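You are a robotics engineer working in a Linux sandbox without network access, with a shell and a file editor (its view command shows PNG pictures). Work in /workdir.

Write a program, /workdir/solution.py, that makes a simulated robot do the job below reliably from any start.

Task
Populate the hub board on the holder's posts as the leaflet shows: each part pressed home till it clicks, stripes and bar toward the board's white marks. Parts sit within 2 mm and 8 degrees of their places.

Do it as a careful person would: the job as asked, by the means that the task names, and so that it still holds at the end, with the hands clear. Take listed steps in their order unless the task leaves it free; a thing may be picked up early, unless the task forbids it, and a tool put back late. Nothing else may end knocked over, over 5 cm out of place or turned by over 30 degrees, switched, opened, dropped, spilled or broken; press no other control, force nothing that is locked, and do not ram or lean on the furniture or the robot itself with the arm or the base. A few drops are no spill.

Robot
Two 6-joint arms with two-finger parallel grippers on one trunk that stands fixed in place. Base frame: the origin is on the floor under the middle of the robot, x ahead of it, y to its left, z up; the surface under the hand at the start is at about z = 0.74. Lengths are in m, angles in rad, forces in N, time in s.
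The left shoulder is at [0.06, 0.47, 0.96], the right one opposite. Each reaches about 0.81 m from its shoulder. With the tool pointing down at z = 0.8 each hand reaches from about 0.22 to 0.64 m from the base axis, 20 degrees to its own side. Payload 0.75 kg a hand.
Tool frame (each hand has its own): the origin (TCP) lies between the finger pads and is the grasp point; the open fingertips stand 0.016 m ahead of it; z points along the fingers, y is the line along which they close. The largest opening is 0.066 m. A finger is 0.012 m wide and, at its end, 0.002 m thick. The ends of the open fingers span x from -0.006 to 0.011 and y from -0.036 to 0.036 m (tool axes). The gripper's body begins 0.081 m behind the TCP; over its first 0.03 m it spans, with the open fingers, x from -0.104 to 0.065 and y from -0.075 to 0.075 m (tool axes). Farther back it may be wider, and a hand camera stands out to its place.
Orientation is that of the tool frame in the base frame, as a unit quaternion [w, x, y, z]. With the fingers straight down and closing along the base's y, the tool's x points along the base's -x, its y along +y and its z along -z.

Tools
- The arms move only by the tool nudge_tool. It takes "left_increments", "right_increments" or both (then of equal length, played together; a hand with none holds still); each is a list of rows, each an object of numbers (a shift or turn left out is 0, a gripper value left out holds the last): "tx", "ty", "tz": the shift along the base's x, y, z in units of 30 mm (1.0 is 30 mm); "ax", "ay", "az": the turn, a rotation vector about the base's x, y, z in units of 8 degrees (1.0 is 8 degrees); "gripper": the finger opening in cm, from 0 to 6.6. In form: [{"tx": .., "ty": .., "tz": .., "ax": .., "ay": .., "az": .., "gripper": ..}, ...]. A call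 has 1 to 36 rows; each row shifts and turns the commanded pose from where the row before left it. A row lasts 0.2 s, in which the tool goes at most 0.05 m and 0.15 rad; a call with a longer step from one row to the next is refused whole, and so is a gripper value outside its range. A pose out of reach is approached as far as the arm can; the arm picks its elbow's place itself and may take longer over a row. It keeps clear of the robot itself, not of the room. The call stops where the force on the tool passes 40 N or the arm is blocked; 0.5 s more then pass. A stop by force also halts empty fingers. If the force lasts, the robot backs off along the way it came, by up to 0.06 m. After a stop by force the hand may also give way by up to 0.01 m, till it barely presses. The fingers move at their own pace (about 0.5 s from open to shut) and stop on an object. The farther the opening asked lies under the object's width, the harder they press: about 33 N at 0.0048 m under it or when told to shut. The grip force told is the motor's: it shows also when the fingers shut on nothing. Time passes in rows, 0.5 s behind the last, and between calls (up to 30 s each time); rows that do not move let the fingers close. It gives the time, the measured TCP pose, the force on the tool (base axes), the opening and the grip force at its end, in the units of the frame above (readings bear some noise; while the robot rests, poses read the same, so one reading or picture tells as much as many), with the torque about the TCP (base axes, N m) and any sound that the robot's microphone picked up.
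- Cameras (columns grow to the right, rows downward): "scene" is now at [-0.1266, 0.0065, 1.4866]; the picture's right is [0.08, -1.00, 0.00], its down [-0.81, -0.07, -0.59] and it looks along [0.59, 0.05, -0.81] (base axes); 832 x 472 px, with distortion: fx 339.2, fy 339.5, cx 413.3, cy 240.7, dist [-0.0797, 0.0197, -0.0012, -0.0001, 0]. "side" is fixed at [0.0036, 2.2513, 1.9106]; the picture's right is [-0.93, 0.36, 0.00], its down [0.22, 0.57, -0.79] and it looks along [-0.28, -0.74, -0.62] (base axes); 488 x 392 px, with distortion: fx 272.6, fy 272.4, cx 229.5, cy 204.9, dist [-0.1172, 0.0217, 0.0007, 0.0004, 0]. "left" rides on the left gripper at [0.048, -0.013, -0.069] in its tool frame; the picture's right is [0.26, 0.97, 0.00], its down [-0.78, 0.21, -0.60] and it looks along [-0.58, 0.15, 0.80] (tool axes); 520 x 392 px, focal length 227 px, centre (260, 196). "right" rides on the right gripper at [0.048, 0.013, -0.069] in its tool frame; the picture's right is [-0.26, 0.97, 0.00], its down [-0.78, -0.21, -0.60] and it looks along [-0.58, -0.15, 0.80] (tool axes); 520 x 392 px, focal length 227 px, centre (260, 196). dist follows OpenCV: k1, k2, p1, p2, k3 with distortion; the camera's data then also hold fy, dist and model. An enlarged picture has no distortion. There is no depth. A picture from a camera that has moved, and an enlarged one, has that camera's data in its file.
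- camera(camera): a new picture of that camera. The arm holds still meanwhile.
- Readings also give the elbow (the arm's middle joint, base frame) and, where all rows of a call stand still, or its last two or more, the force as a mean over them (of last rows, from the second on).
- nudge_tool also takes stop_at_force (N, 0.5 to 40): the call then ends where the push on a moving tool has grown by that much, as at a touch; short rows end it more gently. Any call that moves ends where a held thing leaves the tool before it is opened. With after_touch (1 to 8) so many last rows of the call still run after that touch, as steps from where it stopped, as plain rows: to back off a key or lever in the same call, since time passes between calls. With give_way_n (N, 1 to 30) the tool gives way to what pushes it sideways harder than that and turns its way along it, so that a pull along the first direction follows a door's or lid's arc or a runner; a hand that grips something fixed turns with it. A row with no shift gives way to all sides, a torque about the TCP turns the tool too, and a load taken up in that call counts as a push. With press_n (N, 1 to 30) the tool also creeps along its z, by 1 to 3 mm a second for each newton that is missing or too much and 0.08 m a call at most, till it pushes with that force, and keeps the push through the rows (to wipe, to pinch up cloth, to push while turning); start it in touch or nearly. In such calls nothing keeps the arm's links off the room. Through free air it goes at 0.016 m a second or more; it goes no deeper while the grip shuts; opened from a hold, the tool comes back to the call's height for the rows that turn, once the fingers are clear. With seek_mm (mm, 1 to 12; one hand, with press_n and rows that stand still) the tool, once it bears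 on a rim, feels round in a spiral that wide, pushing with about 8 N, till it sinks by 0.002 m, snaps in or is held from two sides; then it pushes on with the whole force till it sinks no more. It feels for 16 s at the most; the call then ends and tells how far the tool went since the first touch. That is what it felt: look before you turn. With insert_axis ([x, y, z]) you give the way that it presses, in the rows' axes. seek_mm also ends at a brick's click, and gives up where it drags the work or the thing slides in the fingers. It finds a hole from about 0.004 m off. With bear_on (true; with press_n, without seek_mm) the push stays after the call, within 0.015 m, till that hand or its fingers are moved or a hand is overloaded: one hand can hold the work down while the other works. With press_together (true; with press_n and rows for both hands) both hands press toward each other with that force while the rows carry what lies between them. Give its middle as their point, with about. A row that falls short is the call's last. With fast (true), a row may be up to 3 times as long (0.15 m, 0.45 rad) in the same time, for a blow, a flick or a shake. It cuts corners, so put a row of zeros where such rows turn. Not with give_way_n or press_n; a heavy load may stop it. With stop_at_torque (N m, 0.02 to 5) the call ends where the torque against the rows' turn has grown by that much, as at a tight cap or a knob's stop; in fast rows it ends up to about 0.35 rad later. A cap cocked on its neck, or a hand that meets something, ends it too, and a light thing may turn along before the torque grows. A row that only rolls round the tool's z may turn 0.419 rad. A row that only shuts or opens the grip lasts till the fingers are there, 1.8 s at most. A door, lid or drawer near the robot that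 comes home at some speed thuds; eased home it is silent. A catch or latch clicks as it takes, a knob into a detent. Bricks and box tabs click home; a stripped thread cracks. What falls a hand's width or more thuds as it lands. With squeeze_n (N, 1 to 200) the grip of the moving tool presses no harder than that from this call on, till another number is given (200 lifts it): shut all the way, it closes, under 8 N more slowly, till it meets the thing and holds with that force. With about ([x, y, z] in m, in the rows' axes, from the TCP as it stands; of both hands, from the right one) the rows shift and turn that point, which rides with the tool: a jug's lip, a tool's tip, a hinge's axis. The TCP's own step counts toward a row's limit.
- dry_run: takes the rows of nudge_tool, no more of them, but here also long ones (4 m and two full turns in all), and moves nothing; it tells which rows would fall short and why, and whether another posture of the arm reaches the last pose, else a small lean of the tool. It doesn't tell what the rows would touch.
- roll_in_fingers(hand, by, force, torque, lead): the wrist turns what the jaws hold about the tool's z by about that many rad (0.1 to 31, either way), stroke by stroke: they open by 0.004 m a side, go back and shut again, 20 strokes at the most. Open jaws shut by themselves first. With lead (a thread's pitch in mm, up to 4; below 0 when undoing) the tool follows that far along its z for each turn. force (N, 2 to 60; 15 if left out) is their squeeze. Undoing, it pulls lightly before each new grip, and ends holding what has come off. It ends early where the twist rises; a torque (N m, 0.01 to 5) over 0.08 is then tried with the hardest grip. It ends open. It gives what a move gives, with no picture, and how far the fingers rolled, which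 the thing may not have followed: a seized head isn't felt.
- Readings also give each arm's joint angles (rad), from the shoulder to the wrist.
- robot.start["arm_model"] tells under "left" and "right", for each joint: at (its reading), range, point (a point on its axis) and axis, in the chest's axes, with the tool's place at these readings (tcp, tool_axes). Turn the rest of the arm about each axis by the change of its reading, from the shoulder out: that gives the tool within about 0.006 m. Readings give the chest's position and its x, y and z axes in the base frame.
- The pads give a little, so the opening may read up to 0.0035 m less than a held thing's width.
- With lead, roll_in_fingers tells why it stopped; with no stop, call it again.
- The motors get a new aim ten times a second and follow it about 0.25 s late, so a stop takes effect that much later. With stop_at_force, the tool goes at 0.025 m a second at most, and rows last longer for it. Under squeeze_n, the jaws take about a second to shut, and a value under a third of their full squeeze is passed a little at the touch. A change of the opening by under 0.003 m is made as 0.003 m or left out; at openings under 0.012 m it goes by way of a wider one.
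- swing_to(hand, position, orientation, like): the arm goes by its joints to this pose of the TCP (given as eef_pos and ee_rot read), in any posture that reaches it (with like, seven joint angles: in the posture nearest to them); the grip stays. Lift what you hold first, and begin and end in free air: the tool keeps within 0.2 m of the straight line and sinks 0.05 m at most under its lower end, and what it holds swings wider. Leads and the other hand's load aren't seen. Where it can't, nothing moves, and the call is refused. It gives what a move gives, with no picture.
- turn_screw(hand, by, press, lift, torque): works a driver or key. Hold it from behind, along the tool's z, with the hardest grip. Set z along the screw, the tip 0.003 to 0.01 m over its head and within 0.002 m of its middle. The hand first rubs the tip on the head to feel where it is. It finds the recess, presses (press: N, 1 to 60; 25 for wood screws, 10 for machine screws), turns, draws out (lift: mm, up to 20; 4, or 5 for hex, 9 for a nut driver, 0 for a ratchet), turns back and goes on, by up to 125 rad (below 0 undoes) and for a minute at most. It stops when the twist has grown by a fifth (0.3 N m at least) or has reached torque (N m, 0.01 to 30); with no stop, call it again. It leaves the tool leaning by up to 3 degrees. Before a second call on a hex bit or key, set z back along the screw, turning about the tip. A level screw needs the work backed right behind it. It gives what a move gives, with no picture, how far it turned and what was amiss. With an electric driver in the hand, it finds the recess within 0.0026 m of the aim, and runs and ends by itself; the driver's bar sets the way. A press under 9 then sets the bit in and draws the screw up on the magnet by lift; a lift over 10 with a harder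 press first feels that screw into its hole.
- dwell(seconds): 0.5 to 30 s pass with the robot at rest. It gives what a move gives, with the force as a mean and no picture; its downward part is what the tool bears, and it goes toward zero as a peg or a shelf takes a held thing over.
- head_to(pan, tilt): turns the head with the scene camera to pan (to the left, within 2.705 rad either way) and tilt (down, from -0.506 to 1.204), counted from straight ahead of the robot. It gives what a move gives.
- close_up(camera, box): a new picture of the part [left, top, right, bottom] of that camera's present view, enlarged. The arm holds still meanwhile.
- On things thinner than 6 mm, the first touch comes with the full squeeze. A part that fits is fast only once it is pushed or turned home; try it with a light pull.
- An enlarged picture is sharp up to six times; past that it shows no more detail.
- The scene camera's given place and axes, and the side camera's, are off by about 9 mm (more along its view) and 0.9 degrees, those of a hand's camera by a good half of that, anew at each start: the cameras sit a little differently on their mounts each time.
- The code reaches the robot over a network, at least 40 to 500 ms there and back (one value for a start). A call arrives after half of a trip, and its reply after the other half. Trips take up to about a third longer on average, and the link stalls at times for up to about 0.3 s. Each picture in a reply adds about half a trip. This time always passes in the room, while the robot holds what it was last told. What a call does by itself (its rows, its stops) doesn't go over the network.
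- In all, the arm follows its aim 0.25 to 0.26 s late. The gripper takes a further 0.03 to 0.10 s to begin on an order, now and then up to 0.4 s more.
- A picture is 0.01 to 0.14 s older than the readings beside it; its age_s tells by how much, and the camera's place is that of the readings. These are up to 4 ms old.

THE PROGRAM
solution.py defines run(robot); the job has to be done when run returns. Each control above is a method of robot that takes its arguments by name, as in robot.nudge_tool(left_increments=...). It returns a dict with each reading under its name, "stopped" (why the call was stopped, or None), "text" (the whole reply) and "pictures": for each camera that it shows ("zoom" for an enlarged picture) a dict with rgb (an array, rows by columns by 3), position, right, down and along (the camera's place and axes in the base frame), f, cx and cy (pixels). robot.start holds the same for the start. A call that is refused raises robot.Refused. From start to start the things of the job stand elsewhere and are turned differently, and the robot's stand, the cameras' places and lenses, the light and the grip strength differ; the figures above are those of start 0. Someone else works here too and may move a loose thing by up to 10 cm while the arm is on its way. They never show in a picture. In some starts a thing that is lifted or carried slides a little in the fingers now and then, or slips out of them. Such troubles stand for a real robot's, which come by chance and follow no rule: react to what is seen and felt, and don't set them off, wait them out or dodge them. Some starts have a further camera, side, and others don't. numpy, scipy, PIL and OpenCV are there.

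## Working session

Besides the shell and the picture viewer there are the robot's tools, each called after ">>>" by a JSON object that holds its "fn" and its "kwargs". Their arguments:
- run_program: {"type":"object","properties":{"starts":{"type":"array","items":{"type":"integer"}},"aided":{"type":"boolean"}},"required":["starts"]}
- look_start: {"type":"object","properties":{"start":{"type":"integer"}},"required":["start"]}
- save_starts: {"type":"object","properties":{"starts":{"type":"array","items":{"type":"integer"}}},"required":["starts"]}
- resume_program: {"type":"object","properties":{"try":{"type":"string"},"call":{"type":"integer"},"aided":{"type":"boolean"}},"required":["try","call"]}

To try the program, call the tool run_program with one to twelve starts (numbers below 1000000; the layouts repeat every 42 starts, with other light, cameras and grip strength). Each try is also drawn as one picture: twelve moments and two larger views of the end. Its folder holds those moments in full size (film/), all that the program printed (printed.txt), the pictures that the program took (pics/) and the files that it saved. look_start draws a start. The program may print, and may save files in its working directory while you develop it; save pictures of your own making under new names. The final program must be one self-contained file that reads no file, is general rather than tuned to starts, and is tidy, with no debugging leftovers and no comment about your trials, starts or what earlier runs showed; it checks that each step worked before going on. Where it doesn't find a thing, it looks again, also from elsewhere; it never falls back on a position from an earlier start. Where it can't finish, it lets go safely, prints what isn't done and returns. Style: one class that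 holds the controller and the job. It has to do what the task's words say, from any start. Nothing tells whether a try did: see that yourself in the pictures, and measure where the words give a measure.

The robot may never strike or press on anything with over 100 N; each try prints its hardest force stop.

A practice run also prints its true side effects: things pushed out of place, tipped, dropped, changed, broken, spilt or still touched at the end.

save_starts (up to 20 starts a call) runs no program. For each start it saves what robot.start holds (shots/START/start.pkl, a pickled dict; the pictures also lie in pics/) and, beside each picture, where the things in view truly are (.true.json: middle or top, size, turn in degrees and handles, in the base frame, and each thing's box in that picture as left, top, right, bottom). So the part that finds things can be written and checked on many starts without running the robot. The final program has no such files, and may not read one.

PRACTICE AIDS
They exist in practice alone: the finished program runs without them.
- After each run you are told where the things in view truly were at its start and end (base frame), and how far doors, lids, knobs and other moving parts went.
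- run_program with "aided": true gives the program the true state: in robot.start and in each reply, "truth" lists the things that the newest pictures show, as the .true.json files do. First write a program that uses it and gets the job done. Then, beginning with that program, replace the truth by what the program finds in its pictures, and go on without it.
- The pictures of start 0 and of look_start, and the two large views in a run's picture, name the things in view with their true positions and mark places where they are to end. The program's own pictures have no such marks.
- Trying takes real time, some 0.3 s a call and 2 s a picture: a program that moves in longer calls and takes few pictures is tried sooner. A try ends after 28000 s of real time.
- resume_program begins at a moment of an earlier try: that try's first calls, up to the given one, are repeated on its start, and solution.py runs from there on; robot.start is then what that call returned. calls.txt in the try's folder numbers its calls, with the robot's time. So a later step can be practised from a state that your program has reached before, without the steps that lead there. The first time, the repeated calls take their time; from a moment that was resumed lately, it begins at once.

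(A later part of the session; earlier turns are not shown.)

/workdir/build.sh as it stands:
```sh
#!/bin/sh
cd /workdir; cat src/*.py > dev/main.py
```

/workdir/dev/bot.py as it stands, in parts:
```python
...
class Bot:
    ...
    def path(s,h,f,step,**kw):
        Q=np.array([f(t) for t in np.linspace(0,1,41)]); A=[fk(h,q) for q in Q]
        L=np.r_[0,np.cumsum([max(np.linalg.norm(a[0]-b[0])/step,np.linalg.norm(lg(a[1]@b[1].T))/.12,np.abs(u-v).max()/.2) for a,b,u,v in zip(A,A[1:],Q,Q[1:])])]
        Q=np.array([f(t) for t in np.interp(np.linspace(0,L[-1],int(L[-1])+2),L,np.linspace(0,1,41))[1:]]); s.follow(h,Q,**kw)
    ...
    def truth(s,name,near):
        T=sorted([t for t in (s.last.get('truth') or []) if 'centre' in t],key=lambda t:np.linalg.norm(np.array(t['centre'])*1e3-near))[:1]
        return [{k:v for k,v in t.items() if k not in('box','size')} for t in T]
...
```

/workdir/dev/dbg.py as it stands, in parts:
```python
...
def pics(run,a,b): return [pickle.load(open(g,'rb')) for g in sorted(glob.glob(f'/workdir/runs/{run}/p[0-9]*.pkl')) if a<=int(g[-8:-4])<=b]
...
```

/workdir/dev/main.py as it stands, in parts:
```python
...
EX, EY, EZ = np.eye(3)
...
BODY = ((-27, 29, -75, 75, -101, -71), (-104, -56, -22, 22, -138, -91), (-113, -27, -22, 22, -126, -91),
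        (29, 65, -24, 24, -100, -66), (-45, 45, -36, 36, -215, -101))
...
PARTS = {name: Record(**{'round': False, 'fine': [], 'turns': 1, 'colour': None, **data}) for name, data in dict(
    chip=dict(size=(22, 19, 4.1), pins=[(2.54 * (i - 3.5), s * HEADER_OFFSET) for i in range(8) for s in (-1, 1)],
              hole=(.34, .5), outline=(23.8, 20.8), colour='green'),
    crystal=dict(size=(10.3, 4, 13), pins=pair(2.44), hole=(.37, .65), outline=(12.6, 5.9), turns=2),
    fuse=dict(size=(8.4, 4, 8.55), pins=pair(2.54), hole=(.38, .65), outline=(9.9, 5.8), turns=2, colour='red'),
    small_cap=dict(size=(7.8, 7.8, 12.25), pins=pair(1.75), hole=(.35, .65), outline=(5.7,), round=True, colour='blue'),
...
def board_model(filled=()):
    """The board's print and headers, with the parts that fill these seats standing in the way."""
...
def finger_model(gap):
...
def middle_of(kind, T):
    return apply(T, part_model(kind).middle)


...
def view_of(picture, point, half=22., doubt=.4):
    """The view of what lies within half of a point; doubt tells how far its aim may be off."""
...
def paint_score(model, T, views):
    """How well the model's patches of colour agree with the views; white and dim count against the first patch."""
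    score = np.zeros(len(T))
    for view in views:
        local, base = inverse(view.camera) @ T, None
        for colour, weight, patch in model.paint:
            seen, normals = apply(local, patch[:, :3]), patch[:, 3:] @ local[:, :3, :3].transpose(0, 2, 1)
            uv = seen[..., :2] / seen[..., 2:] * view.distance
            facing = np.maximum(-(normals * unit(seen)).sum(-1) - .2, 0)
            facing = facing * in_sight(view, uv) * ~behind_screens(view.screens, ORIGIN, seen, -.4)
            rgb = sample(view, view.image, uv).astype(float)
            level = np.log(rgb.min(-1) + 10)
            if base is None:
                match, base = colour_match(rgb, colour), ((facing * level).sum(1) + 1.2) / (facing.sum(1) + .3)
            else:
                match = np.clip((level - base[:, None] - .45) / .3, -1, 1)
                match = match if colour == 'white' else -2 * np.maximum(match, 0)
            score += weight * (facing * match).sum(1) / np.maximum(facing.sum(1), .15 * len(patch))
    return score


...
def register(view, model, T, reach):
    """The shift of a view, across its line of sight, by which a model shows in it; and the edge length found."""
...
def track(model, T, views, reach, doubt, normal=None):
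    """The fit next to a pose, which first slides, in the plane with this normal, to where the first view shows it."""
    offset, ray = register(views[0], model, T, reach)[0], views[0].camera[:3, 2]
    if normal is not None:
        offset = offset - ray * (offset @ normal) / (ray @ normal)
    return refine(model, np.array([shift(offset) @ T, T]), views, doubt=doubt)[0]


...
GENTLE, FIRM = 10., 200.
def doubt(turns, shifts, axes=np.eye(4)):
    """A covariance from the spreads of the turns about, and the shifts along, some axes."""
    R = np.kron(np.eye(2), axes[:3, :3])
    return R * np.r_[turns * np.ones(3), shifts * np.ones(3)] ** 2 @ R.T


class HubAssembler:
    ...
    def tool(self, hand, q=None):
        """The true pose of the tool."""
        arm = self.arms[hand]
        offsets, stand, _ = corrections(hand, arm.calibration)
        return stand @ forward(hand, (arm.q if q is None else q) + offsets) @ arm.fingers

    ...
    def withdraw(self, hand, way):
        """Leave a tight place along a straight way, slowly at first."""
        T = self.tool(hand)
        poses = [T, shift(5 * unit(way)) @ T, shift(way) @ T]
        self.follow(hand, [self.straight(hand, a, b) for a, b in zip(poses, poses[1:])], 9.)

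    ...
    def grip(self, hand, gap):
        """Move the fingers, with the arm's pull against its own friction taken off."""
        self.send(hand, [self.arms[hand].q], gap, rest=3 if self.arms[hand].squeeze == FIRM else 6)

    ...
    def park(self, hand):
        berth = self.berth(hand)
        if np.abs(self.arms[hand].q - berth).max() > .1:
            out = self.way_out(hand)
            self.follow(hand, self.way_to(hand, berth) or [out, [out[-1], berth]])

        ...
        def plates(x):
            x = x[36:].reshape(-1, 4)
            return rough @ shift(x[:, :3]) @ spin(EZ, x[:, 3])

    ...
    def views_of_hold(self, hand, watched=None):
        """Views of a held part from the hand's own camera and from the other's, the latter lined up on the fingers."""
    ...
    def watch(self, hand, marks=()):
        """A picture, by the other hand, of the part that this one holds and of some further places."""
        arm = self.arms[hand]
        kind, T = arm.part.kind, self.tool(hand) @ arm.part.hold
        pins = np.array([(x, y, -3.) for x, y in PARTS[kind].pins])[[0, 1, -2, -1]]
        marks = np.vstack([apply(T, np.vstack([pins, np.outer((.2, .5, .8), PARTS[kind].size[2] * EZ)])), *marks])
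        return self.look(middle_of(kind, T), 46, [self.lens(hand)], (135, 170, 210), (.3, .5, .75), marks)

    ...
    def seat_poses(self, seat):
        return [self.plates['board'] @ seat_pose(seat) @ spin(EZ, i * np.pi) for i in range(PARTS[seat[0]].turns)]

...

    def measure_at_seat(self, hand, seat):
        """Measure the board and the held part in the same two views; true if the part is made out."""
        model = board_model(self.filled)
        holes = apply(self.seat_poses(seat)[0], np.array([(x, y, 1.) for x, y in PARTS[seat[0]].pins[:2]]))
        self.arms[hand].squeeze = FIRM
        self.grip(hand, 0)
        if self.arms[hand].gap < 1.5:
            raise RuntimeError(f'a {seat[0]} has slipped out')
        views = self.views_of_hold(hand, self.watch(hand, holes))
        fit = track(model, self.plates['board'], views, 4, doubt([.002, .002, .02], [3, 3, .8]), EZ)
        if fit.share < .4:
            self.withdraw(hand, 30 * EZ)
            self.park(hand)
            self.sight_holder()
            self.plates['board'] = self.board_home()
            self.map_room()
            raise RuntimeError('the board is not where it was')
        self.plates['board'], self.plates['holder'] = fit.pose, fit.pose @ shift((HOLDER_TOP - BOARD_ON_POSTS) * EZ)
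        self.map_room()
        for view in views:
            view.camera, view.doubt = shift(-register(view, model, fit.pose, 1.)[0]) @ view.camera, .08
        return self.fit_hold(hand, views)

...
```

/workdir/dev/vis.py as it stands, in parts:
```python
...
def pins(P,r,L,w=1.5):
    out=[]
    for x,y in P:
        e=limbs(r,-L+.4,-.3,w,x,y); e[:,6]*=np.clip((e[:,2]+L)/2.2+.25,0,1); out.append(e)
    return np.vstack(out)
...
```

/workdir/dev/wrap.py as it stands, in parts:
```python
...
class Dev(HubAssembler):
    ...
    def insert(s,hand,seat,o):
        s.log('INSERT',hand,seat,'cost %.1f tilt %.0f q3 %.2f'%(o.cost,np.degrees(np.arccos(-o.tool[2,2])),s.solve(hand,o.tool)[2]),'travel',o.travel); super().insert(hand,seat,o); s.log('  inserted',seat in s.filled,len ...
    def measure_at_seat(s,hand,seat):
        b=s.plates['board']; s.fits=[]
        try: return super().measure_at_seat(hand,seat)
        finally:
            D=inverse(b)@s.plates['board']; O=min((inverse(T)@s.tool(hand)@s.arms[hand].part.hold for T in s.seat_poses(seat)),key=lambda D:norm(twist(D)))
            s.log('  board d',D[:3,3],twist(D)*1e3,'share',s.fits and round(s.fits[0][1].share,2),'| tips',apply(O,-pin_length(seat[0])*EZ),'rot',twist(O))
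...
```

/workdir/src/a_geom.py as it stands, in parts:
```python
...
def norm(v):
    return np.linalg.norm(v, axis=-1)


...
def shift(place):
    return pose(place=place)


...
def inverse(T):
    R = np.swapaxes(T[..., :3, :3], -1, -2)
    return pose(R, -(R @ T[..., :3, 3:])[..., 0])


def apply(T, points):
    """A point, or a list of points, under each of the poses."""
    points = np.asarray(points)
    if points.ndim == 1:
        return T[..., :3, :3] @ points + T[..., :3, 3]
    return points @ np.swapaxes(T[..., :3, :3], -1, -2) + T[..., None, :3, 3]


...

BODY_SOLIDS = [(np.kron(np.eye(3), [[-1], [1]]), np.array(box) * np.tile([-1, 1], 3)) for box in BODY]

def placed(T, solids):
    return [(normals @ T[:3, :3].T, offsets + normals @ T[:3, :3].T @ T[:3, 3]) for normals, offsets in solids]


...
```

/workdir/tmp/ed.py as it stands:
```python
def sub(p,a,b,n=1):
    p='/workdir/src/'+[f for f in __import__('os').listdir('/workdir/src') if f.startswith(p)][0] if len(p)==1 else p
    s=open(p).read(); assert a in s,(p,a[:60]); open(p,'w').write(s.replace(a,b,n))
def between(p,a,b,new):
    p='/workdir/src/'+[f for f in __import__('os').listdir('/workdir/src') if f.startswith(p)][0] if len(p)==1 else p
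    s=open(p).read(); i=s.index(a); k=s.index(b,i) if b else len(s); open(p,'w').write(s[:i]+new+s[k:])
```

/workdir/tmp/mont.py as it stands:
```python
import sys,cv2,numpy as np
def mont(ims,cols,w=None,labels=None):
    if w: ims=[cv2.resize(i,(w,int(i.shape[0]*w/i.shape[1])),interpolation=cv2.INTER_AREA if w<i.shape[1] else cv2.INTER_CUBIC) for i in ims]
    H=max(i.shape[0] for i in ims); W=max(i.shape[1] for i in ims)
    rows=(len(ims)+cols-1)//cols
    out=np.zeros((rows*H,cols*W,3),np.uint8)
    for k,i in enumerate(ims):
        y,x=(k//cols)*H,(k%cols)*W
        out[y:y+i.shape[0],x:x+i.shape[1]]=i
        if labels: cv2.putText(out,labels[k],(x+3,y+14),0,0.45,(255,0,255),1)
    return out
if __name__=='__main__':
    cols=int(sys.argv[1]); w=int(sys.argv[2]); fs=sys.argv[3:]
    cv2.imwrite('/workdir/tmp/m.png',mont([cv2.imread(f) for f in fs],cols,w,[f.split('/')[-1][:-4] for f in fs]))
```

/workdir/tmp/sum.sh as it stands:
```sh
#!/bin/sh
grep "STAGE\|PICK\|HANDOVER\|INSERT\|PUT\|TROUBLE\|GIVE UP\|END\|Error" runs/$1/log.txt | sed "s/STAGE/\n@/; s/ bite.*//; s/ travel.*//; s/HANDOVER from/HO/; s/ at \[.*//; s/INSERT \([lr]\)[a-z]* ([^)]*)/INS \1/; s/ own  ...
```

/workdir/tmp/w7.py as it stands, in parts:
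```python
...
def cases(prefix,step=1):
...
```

View /workdir/tmp/m.png

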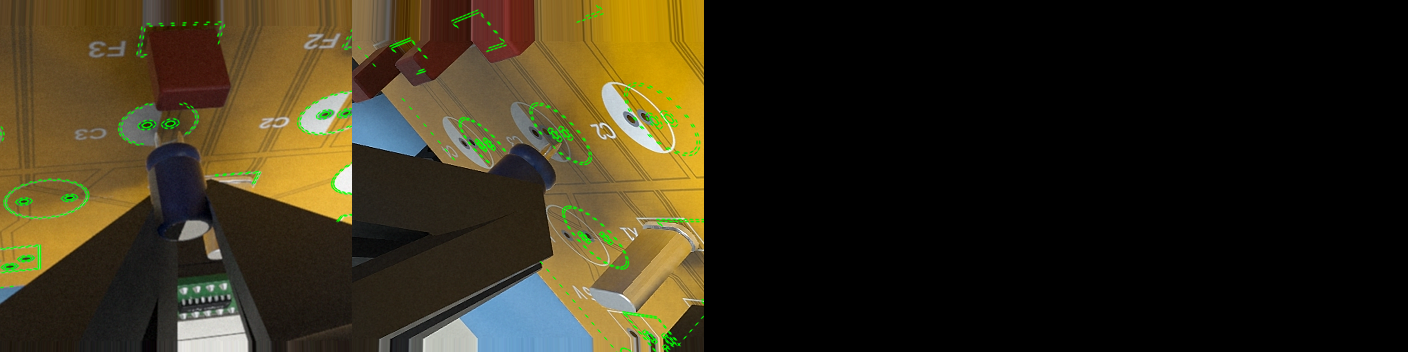

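```bash
cd /workdir && cat > tmp/e7.py <<'E'
import sys; sys.path.insert(0,'/workdir/tmp')
from ed import *
between('g',"    def measure_at_seat(","            self.withdraw(hand, 30 * EZ)\n            self.park(hand)",'''    def measure_at_seat(self, hand, seat):
        """Measure the board and the held part in the same two views; true if the part is made out."""
        arm, model, (width, depth, height) = self.arms[hand], board_model(self.filled), PARTS[seat[0]].size
        holes = apply(self.seat_poses(seat)[0], np.array([(x, y, 1.) for x, y in PARTS[seat[0]].pins[:2]]))
        arm.squeeze = FIRM
        self.grip(hand, 0)
        if arm.gap < 1.5:
            raise RuntimeError(f'a {seat[0]} has slipped out')
        views = self.views_of_hold(hand, self.watch(hand, holes))
        body = placed(self.tool(hand) @ arm.part.hold, [box_solid(np.array([-width, width, -depth, depth, 0, 2 * height]) / 2)])
        beside = [Record(**{**vars(view), 'screens': view.screens + placed(inverse(view.camera), body)}) for view in views]
        fit = track(model, self.plates['board'], beside, 4, doubt([.002, .002, .02], [3, 3, .8]), EZ)
        if fit.share < .42:
''')
sub('g',"""        for view in views:
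            view.camera, view.doubt = shift(-register(view, model, fit.pose, 1.)[0]) @ view.camera, .08""","""        for view, print_view in zip(views, beside):
            view.camera, view.doubt = shift(-register(print_view, model, fit.pose, 1.)[0]) @ view.camera, .08""")
sub('a',"BODY_SOLIDS = [(np.kron(np.eye(3), [[-1], [1]]), np.array(box) * np.tile([-1, 1], 3)) for box in BODY]",'''def box_solid(bounds):
    """A box, given by its least and greatest x, y and z, as half-spaces."""
    return np.kron(np.eye(3), [[-1], [1]]), np.array(bounds) * np.tile([-1, 1], 3)


BODY_SOLIDS = [box_solid(bounds) for bounds in BODY]''')
E
python tmp/e7.py; ./build.sh; tmp/sum.sh 041_start24 | cut -c1-700 | sed -n 4,18p; grep -h "TEXT" runs/041_start24/log.txt | grep -v snap | cut -c1-120
```

```text
@ bring_near coil: 1 :: 150 PICK r crystal [614 5 752] c15.9 o15.9 rough t52 hz -0.08 w 19.0 6.0; 162 PUT r; 171 ;
@ mount_board coil: 1 :: x1;
@ survey coil: 1 :: x1;
@ bring_near  :: x1;
@ (chip, 0, 40)  :: 211 PICK r chip [ 374 -156 755] c10.9 o0.9  t20 hz -0.94 w 19 9.0; 220 PUT r; 229 PICK r chip [ 410 -108 763] c8.5 o3.8  t40 hz -0.76 w 22 9.0; 235 !! the r arm fell short: stopped in row 2 (right hand): the force on the tool pas; 301 PICK r chip [447 -75 757] c13.7 o3.6  t8 hz 1.00 w 19 6.0; 313 HO r c7.8; 322 !! a chip cannot be handed over as it is held; x1; 342 INS l c11.5 t50 q3 0.95; 369 ;
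@ (crystal, 0, 16)  :: 369 PICK r crystal [382 -50 752] c18.3 o8.3 rough t0 hz 0.00 w 18.0 6.0; 380 PUT r; 390 PICK r crystal [ 411 -108 760] c10.1 o2.7  t0 hz -0.00 w 10.3 9.0; 404 HO r c4.2; 419 INS l c4.2 t49 q3 0.82; 437 ;
@ (fuse, 14, -23)  :: 437 PICK l fuse [416 191 761] c2.2 o1.2  t40 hz -0.77 w 4.0 9.0; 449 INS l c1.5 t42 q3 1.10; 470 ;
@ (fuse, -14, -23)  :: 470 PICK r fuse [348 -86 752] c10.2 o4.2  t0 hz -0.00 w 8.4 9.0; 479 HO r c4.1; 494 INS l c2.7 t37 q3 1.04; 502 !! a fuse does not go into its holes; 505 PUT l; 514 PICK l fuse [389 42 754] c4.7 o2.6  t50 hz -0.77 w 4.0 9.0; 522 INS l c2.1 t22 q3 0.93; 540 ;
@ (fuse, 42, -23)  :: 540 PICK r fuse [ 379 -206 752] c12.1 o2.1  t0 hz -0.00 w 8.4 9.0; 551 PUT r; 560 PICK r fuse [362 -75 752] c12.4 o4.2  t0 hz -0.00 w 8.4 9.0; 569 HO r c5.1; 586 PUT l; 597 PICK l fuse [397 50 754] c7.1 o1.7  t0 hz -0.00 w 4.0 9.0; 607 HO l c3.6; 622 !! the r fingers missed; x1; 639 INS r c1.9 t28 q3 0.97; 645 !! a fuse does not go into its holes; 648 PUT r; 658 PICK r fuse [ 351 -101 754] c4.8 o2.9  t50 hz -0.77 w 4.0 9.0; 668 INS r c2.0 t28 q3 1.13; 691 ;
@ (fuse, -42, -23)  :: 691 PICK r fuse [330 -28 742] c13.6 o3.6  t0 hz -0.00 w 8.4 6.0; 702 PUT r; 712 PICK r fuse [363 -77 752] c10.3 o3.3  t0 hz -0.00 w 8.4 9.0; 722 HO r c4.3; 737 INS l c1.7 t32 q3 1.07; 759 ;
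@ (small_cap, 14, -4)  :: 759 PICK l small_cap [325 152 748] c7.2 o1.8  t20 hz 0.94 w 7.8 9.0; 768 HO l c3.5; 784 INS r c1.6 t37 q3 1.10; 802 !! the board is not where it was; x7; 969 ;
@ (small_cap, -14, -4)  :: 969 PICK r small_cap [ 340 -247 744] c9.8 o3.7  t0 hz -0.00 w 7.8 9.0; 978 HO r c2.9; 994 INS l c1.4 t30 q3 1.11; 1016 ;
@ (small_cap, 42, -4)  :: 1016 PICK r small_cap [353 -33 754] c8.2 o6.4  t50 hz -0.77 w 7.8 9.0; 1029 INS r c5.9 t42 q3 0.90; 1035 !! a small_cap does not go into its holes; 1038 PUT r; 1048 PICK r small_cap [354 -37 754] c6.8 o5.8  t50 hz -0.77 w 7.8 9.0; 1059 INS r c4.9 t42 q3 1.26; 1065 !! a small_cap does not go into its holes; 1068 PUT r; 1079 PICK r small_cap [395 45 754] c6.8 o5.8  t50 hz -0.77 w 7.8 9.0; 1090 INS r c7.6 t29 q3 0.61; 1107 !! the board is not where it was; x2; 1121 PUT r; 1130 PICK l small_cap [386 115 761] c10.2 o3.5  t0 hz -0.00 w 7.8 9.0; 1141 HO l c5.7; 1157 INS r c4.2 t30 q3 1.09; 1179 !! the board is not where it was; x3; 1237 ;
@ (small_cap, -42, -4)  :: 1237 PICK l small_cap [419 73 754] c11.5 o1.5  t0 hz -0.00 w 7.8 9.0; 1249 PUT l; 1258 PICK r small_cap [354 -45 754] c9.4 o2.5  t0 hz -0.00 w 7.8 9.0; 1268 HO r c5.6; 1285 INS l c2.3 t29 q3 1.18; 1302 ;
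@ (coil, 30, 17)  :: 1302 PICK l coil [398 -56 756] c4.9 o3.7  t50 hz -0.77 w 12 9.0; 1318 INS l c3.6 t40 q3 1.02; 1336 ;
235 t576 TEXT stopped in row 2 (right hand): the force on the tool passed its limit at 40 N (the readings are from after
2061 t4470 TEXT stopped in row 2 (right hand): the force on the tool passed its limit at 40 N (the readings are from aft
```

```bash
cd /workdir && L() { awk -v a=$2 -v b=$3 '$1>=a && $1<=b' runs/$1/log.txt | grep -v "CK real" | cut -c1-${4:-200}; }; L 041_start24 229 245; echo; L 041_start24 737 830 220 | grep -v "hold\|settle"; cat tmp/v1.py tmp/v2.py
```

```text
229 t562 examine [ 410. -109.  763.] chip [ 409.7 -107.7  762.6] [-0. -0.  1.] beside 0.03 chip:86/0.73
229 t562 PICK right chip [ 410. -108.  763.] cost 8.5 own 3.8  tilt 40 hz -0.76 w 22 9.0 bite [10.62  1.09]
231 t570   last fit 0.81
233 t573   settle r 1.3 0.5,0.0,0.6
234 t575   settle r 0.9 0.6,-0.5,-0.1
235 t576 TEXT stopped in row 2 (right hand): the force on the tool passed its limit at 40 N (the readings are from after the stop); the commanded pose is now the measured one
235 t576   closed gap 19.5 for 22.0 err [-0.03  0.68 -0.33] [-0.    0.01  0.  ]
235 t576 TROUBLE the right arm fell short: stopped in row 2 (right hand): the force on the tool passed its limit at 40 N (the readings are from after the stop); the commanded pose is now the measured 
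244 t594 examine [478. -44. 772.] None host:18/0.39 crystal:10/0.37 usb:7/0.32

737 t1844 INSERT left ('fuse', -42, -23) cost 1.7 tilt 32 q3 1.07 travel 9.0
743 t1855   board d [0.1  0.39 0.02] [-0.59  0.81  0.99] share 0.72 | tips [-1.56  0.67  5.8 ] rot [-0.01  0.    0.01]
748 t1866   feel -0.1,-1.8,-0.4/-5/7N 0.8,0.2,-0.4/-0/8N 0.8,0.3,-0.3/-1/8N -0.1,0.3,-3.2/-2/5N
751 t1867   board d [-0.36  0.07 -0.18] [0.42 0.76 1.69] share 0.66 | tips [ 0.17  0.26 -2.5 ] rot [ 0.02 -0.01 -0.01]
756 t1873 TEXT heard: snap
757 t1874   press way 2.8 -0.2,0.8,-0.1/5N -0.2,0.8,-0.4/10N 0.1,0.4,-0.5/13N 0.0,0.6,-0.6/16N 0.2,0.1,-1.8/19N -0.2,0.5,-1.3/-1N
759 t1878   inserted True 6
759 t1878 STAGE ('small_cap', 14, -4) {}
759 t1878 PICK left small_cap [325. 152. 748.] cost 7.2 own 1.8  tilt 20 hz 0.94 w 7.8 9.0 bite [11.71  0.  ]
761 t1887   last fit 0.68
766 t1895   closed gap 6.5 for 7.8 err [-0.13  0.19 -0.42] [-0.    0.01  0.  ]
768 t1898 HANDOVER from left cost 3.5 offer 2.5 at [417.  10. 824.] w 7.8
775 t1911   last fit 0.69
781 t1922   closed gap 6.5 for 7.8 err [-0.95  0.7  -0.1 ] [-0.  0.  0.]
784 t1926 INSERT right ('small_cap', 14, -4) cost 1.6 tilt 37 q3 1.10 travel 9.0
790 t1939   board d [-0.6   0.25  0.26] [ 2.61 -2.87 -3.93] share 0.45 | tips [-1.54  0.54  8.71] rot [-0.02 -0.   -0.01]
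795 t1950   feel 0.8,1.6,0.2/3/8N -0.3,-0.6,-2.5/-2/6N
802 t1963   board d [ 0.78 -0.75 -0.45] [-2.07  2.73  1.67] share 0.39 | tips [ 278.44 -133.81   65.82] rot [-0.68 -0.   -0.39]
802 t1963 TROUBLE the board is not where it was
804 t1965 INSERT right ('small_cap', 14, -4) cost 1.7 tilt 36 q3 1.09 travel 9.0
811 t1982   board d [-0.21  1.29  0.22] [ 0.98 -3.7  -1.98] share 0.46 | tips [-0.87 -1.76  5.25] rot [-0.02 -0.01 -0.  ]
821 t2002   feel 1.8,1.2,0.6/4/6N 1.1,0.9,0.6/2/7N 0.8,1.2,0.7/6/6N 0.0,1.0,0.5/3/8N -0.1,1.6,0.4/7/7N 0.3,0.2,0.4/5/5N 0.1,-0.1,0.4/2/8N 0.9,1.0,0.7/5/7N
828 t2014   board d [-0.06 -1.05 -0.22] [-0.98  3.71  4.47] share 0.4 | tips [ 281.5  -137.21   63.48] rot [-0.66 -0.02 -0.39]
828 t2014 TROUBLE the board is not where it was
830 t2016 INSERT right ('small_cap', 14, -4) cost 1.6 tilt 37 q3 1.11 travel 9.0
import sys; sys.path.insert(0,'/workdir/dev')
from dbg import *
run,a,b=sys.argv[1],int(sys.argv[2]),int(sys.argv[3])
for m in moves(run):
    if a<=m['n']<=b:
        h=m['h']; aims=m['aims']
        c=commanded(h,aims[-1])[:3,3]-forward(h,m['q'])[:3,3] if len(aims) else 0
        print(m['n'],'t%.1f'%m['t'],h[0],len(aims),'tip',apply(m['tool'],TIP),'F',m['F'],'gap %.1f'%m['gap'],'cmd-q',c,'bias',m['bias'],'q',m['q'])
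import sys; sys.path.insert(0,'/workdir/dev')
from dbg import *
run=sys.argv[1]; ims=[]; lab=[]
for n in sys.argv[2:]:
    p=pic(run,int(n)); v=view_of(p,p.point,13); ims.append(cv2.resize(v.image[...,::-1],None,fx=1.4,fy=1.4,interpolation=cv2.INTER_CUBIC)); lab.append(n+p.hand)
show(ims,3,None,lab)
```

```bash
cd /workdir && cat > tmp/w8.py <<'E'
from w7 import *
out=[]; ims=[]
for run,n,hand,seat,sh,ps,st in cases('041',2):
    tool,gap,part=ps[0].tools[hand]; point=middle_of(part.kind,tool@part.hold); w=ps[1]; v0=view_of(ps[0],point,25,.1); v=view_of(w,point,25)
    model=board_model(st['filled']); a,b,c=PARTS[seat[0]].size
    body=placed(tool@part.hold,[box_solid(np.array([-a,a,-b,b,0,2*c])/2)])
    of,found=register(v,finger_model(gap),tool,3); of6,found6=register(v,finger_model(gap),tool,6)
    for x in(v0,v): x.screens=x.screens+placed(inverse(x.camera),body)
    fit=track(model,st['plates']['board'],[v0],4,doubt([.002,.002,.02],[3,3,.3]),EZ)
    ob,fb=register(v,model,fit.pose,6)
    out.append((norm(of),found,norm(ob),fb,norm(of-ob),norm(of6-of),fit.share))
    if norm(of*(found>4)-ob)>2: print(run,n,seat[0],'fing',of,'%.1f'%found,'f6',of6,'%.1f'%found6,'board',ob,'%.0f'%fb,'own %.2f'%fit.share)
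print(np.percentile(out,[0,10,50,90,97,100],axis=0))
E
cd tmp; python w8.py | cut -c1-170
```

```text
041_start24 645 fuse fing [ 1.73  0.65 -2.06] 6.1 f6 [ 1.71  0.66 -2.07] 8.0 board [ 1.37  0.04 -0.11] 25 own 0.62
041_start24 802 small_cap fing [ 0.72  1.02 -1.53] 10.1 f6 [ 0.86  1.15 -1.64] 9.0 board [-0.83 -0.31 -0.38] 27 own 0.70
041_start24 828 small_cap fing [ 0.71  0.9  -1.99] 11.3 f6 [ 0.9   0.93 -1.91] 17.8 board [-1.17 -0.25 -0.25] 24 own 0.67
041_start24 1035 small_cap fing [-0.25  1.9  -1.66] 11.0 f6 [-0.25  1.93 -1.68] 15.1 board [ 0.36  0.56 -0.15] 34 own 0.77
041_start24 1375 large_cap fing [ 0.78  1.12 -0.94] 16.6 f6 [ 0.76  1.12 -0.94] 20.9 board [-1.51 -1.5   1.12] 39 own 0.64
041_start24 1419 jack fing [ 0.97  0.94 -0.99] 4.1 f6 [ 0.88  1.32 -1.4 ] 4.0 board [ 0.43 -1.24  1.31] 29 own 0.64
041_start24 1970 usb fing [ 0.6   1.42 -1.51] 4.5 f6 [ 0.64  1.45 -1.54] 5.9 board [ 0.67 -0.08  0.08] 46 own 0.75
[[  0.06   1.54   0.07   3.92   0.01   0.     0.52]
 [  0.24   4.02   0.21  16.97   0.11   0.01   0.64]
 [  0.66   7.08   0.49  35.38   0.35   0.02   0.74]
 [  1.52  17.23   0.96  72.4    0.93   0.07   0.81]
 [  2.16  19.84   1.33 101.19   2.18   0.15   0.83]
 [  2.77  25.63   2.41 122.1    4.05   0.56   0.86]]
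```

```bash
cd /workdir && cat > tmp/L.sh <<'E'
#!/bin/sh
awk -v a=$2 -v b=$3 '$1>=a && $1<=b' /workdir/runs/$1/log.txt | grep -v "CK real" | sed 's/\[ */[/g; s/  */ /g' | cut -c1-${4:-200}
E
chmod +x tmp/L.sh; cat > tmp/w1.py <<'E'
import sys; sys.path.insert(0,'/workdir/dev')
from dbg import *
run,a,b=sys.argv[1],int(sys.argv[2]),int(sys.argv[3]); last={}
for p in pics(run,a,b):
    for t in (p.truth['things'] if isinstance(p.truth,dict) else p.truth or []):
        if any(k in t['name'] for k in sys.argv[4:]):
            k=(tuple(int(round(1e3*x)) for x in t['centre']),t.get('yaw'),t.get('tilt')); o=last.get(t['name'])
            if o is None or norm(np.subtract(k[0],o[0]))>2.5 or abs(k[1]-o[1])>1.5 or k[2]!=o[2]: print(p.n,t['name'][:5],*k,end=' | '); last[t['name']]=k
print()
E
python tmp/w1.py 041_start24 200 2200 "hub board"; python tmp/w1.py 041_start10 200 2500 "hub board";  python tmp/w1.py 041_start31 200 2500 "hub board"
```

```text
202 large (521, -5, 772) -90.0 0 | 1449 large (518, -5, 772) -91.0 0 | 1758 large (515, -4, 772) -91.0 0 | 1800 large (514, -3, 772) -89.0 0 | 1841 large (512, -1, 772) -89.0 0 | 2050 large (511, 0, 773) -88.0 1 | 2064 large (514, -12, 770) -101.0 10 | 
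208 large (566, 195, 769) -90.0 0 | 230 large (521, 44, 784) -90.0 0 | 241 large (521, 45, 772) -90.0 0 | 1318 large (518, 46, 772) -90.0 0 | 1702 large (515, 46, 772) -89.0 0 | 1892 large (513, 43, 772) -88.0 0 | 2024 large (511, 41, 772) -86.0 0 | 2206 large (508, 39, 772) -85.0 0 | 2250 large (507, 38, 772) -83.0 0 | 2275 large (505, 36, 772) -83.0 0 | 2362 large (502, 36, 772) -80.0 0 | 2423 large (500, 38, 772) -79.0 0 | 
200 large (521, 95, 772) -90.0 0 | 730 large (521, 95, 773) -90.0 1 | 746 large (519, 96, 772) -90.0 0 | 1723 large (517, 97, 772) -92.0 0 | 1808 large (515, 99, 772) -93.0 0 | 2012 large (512, 100, 772) -94.0 0 | 2039 large (510, 97, 772) -93.0 0 | 
```

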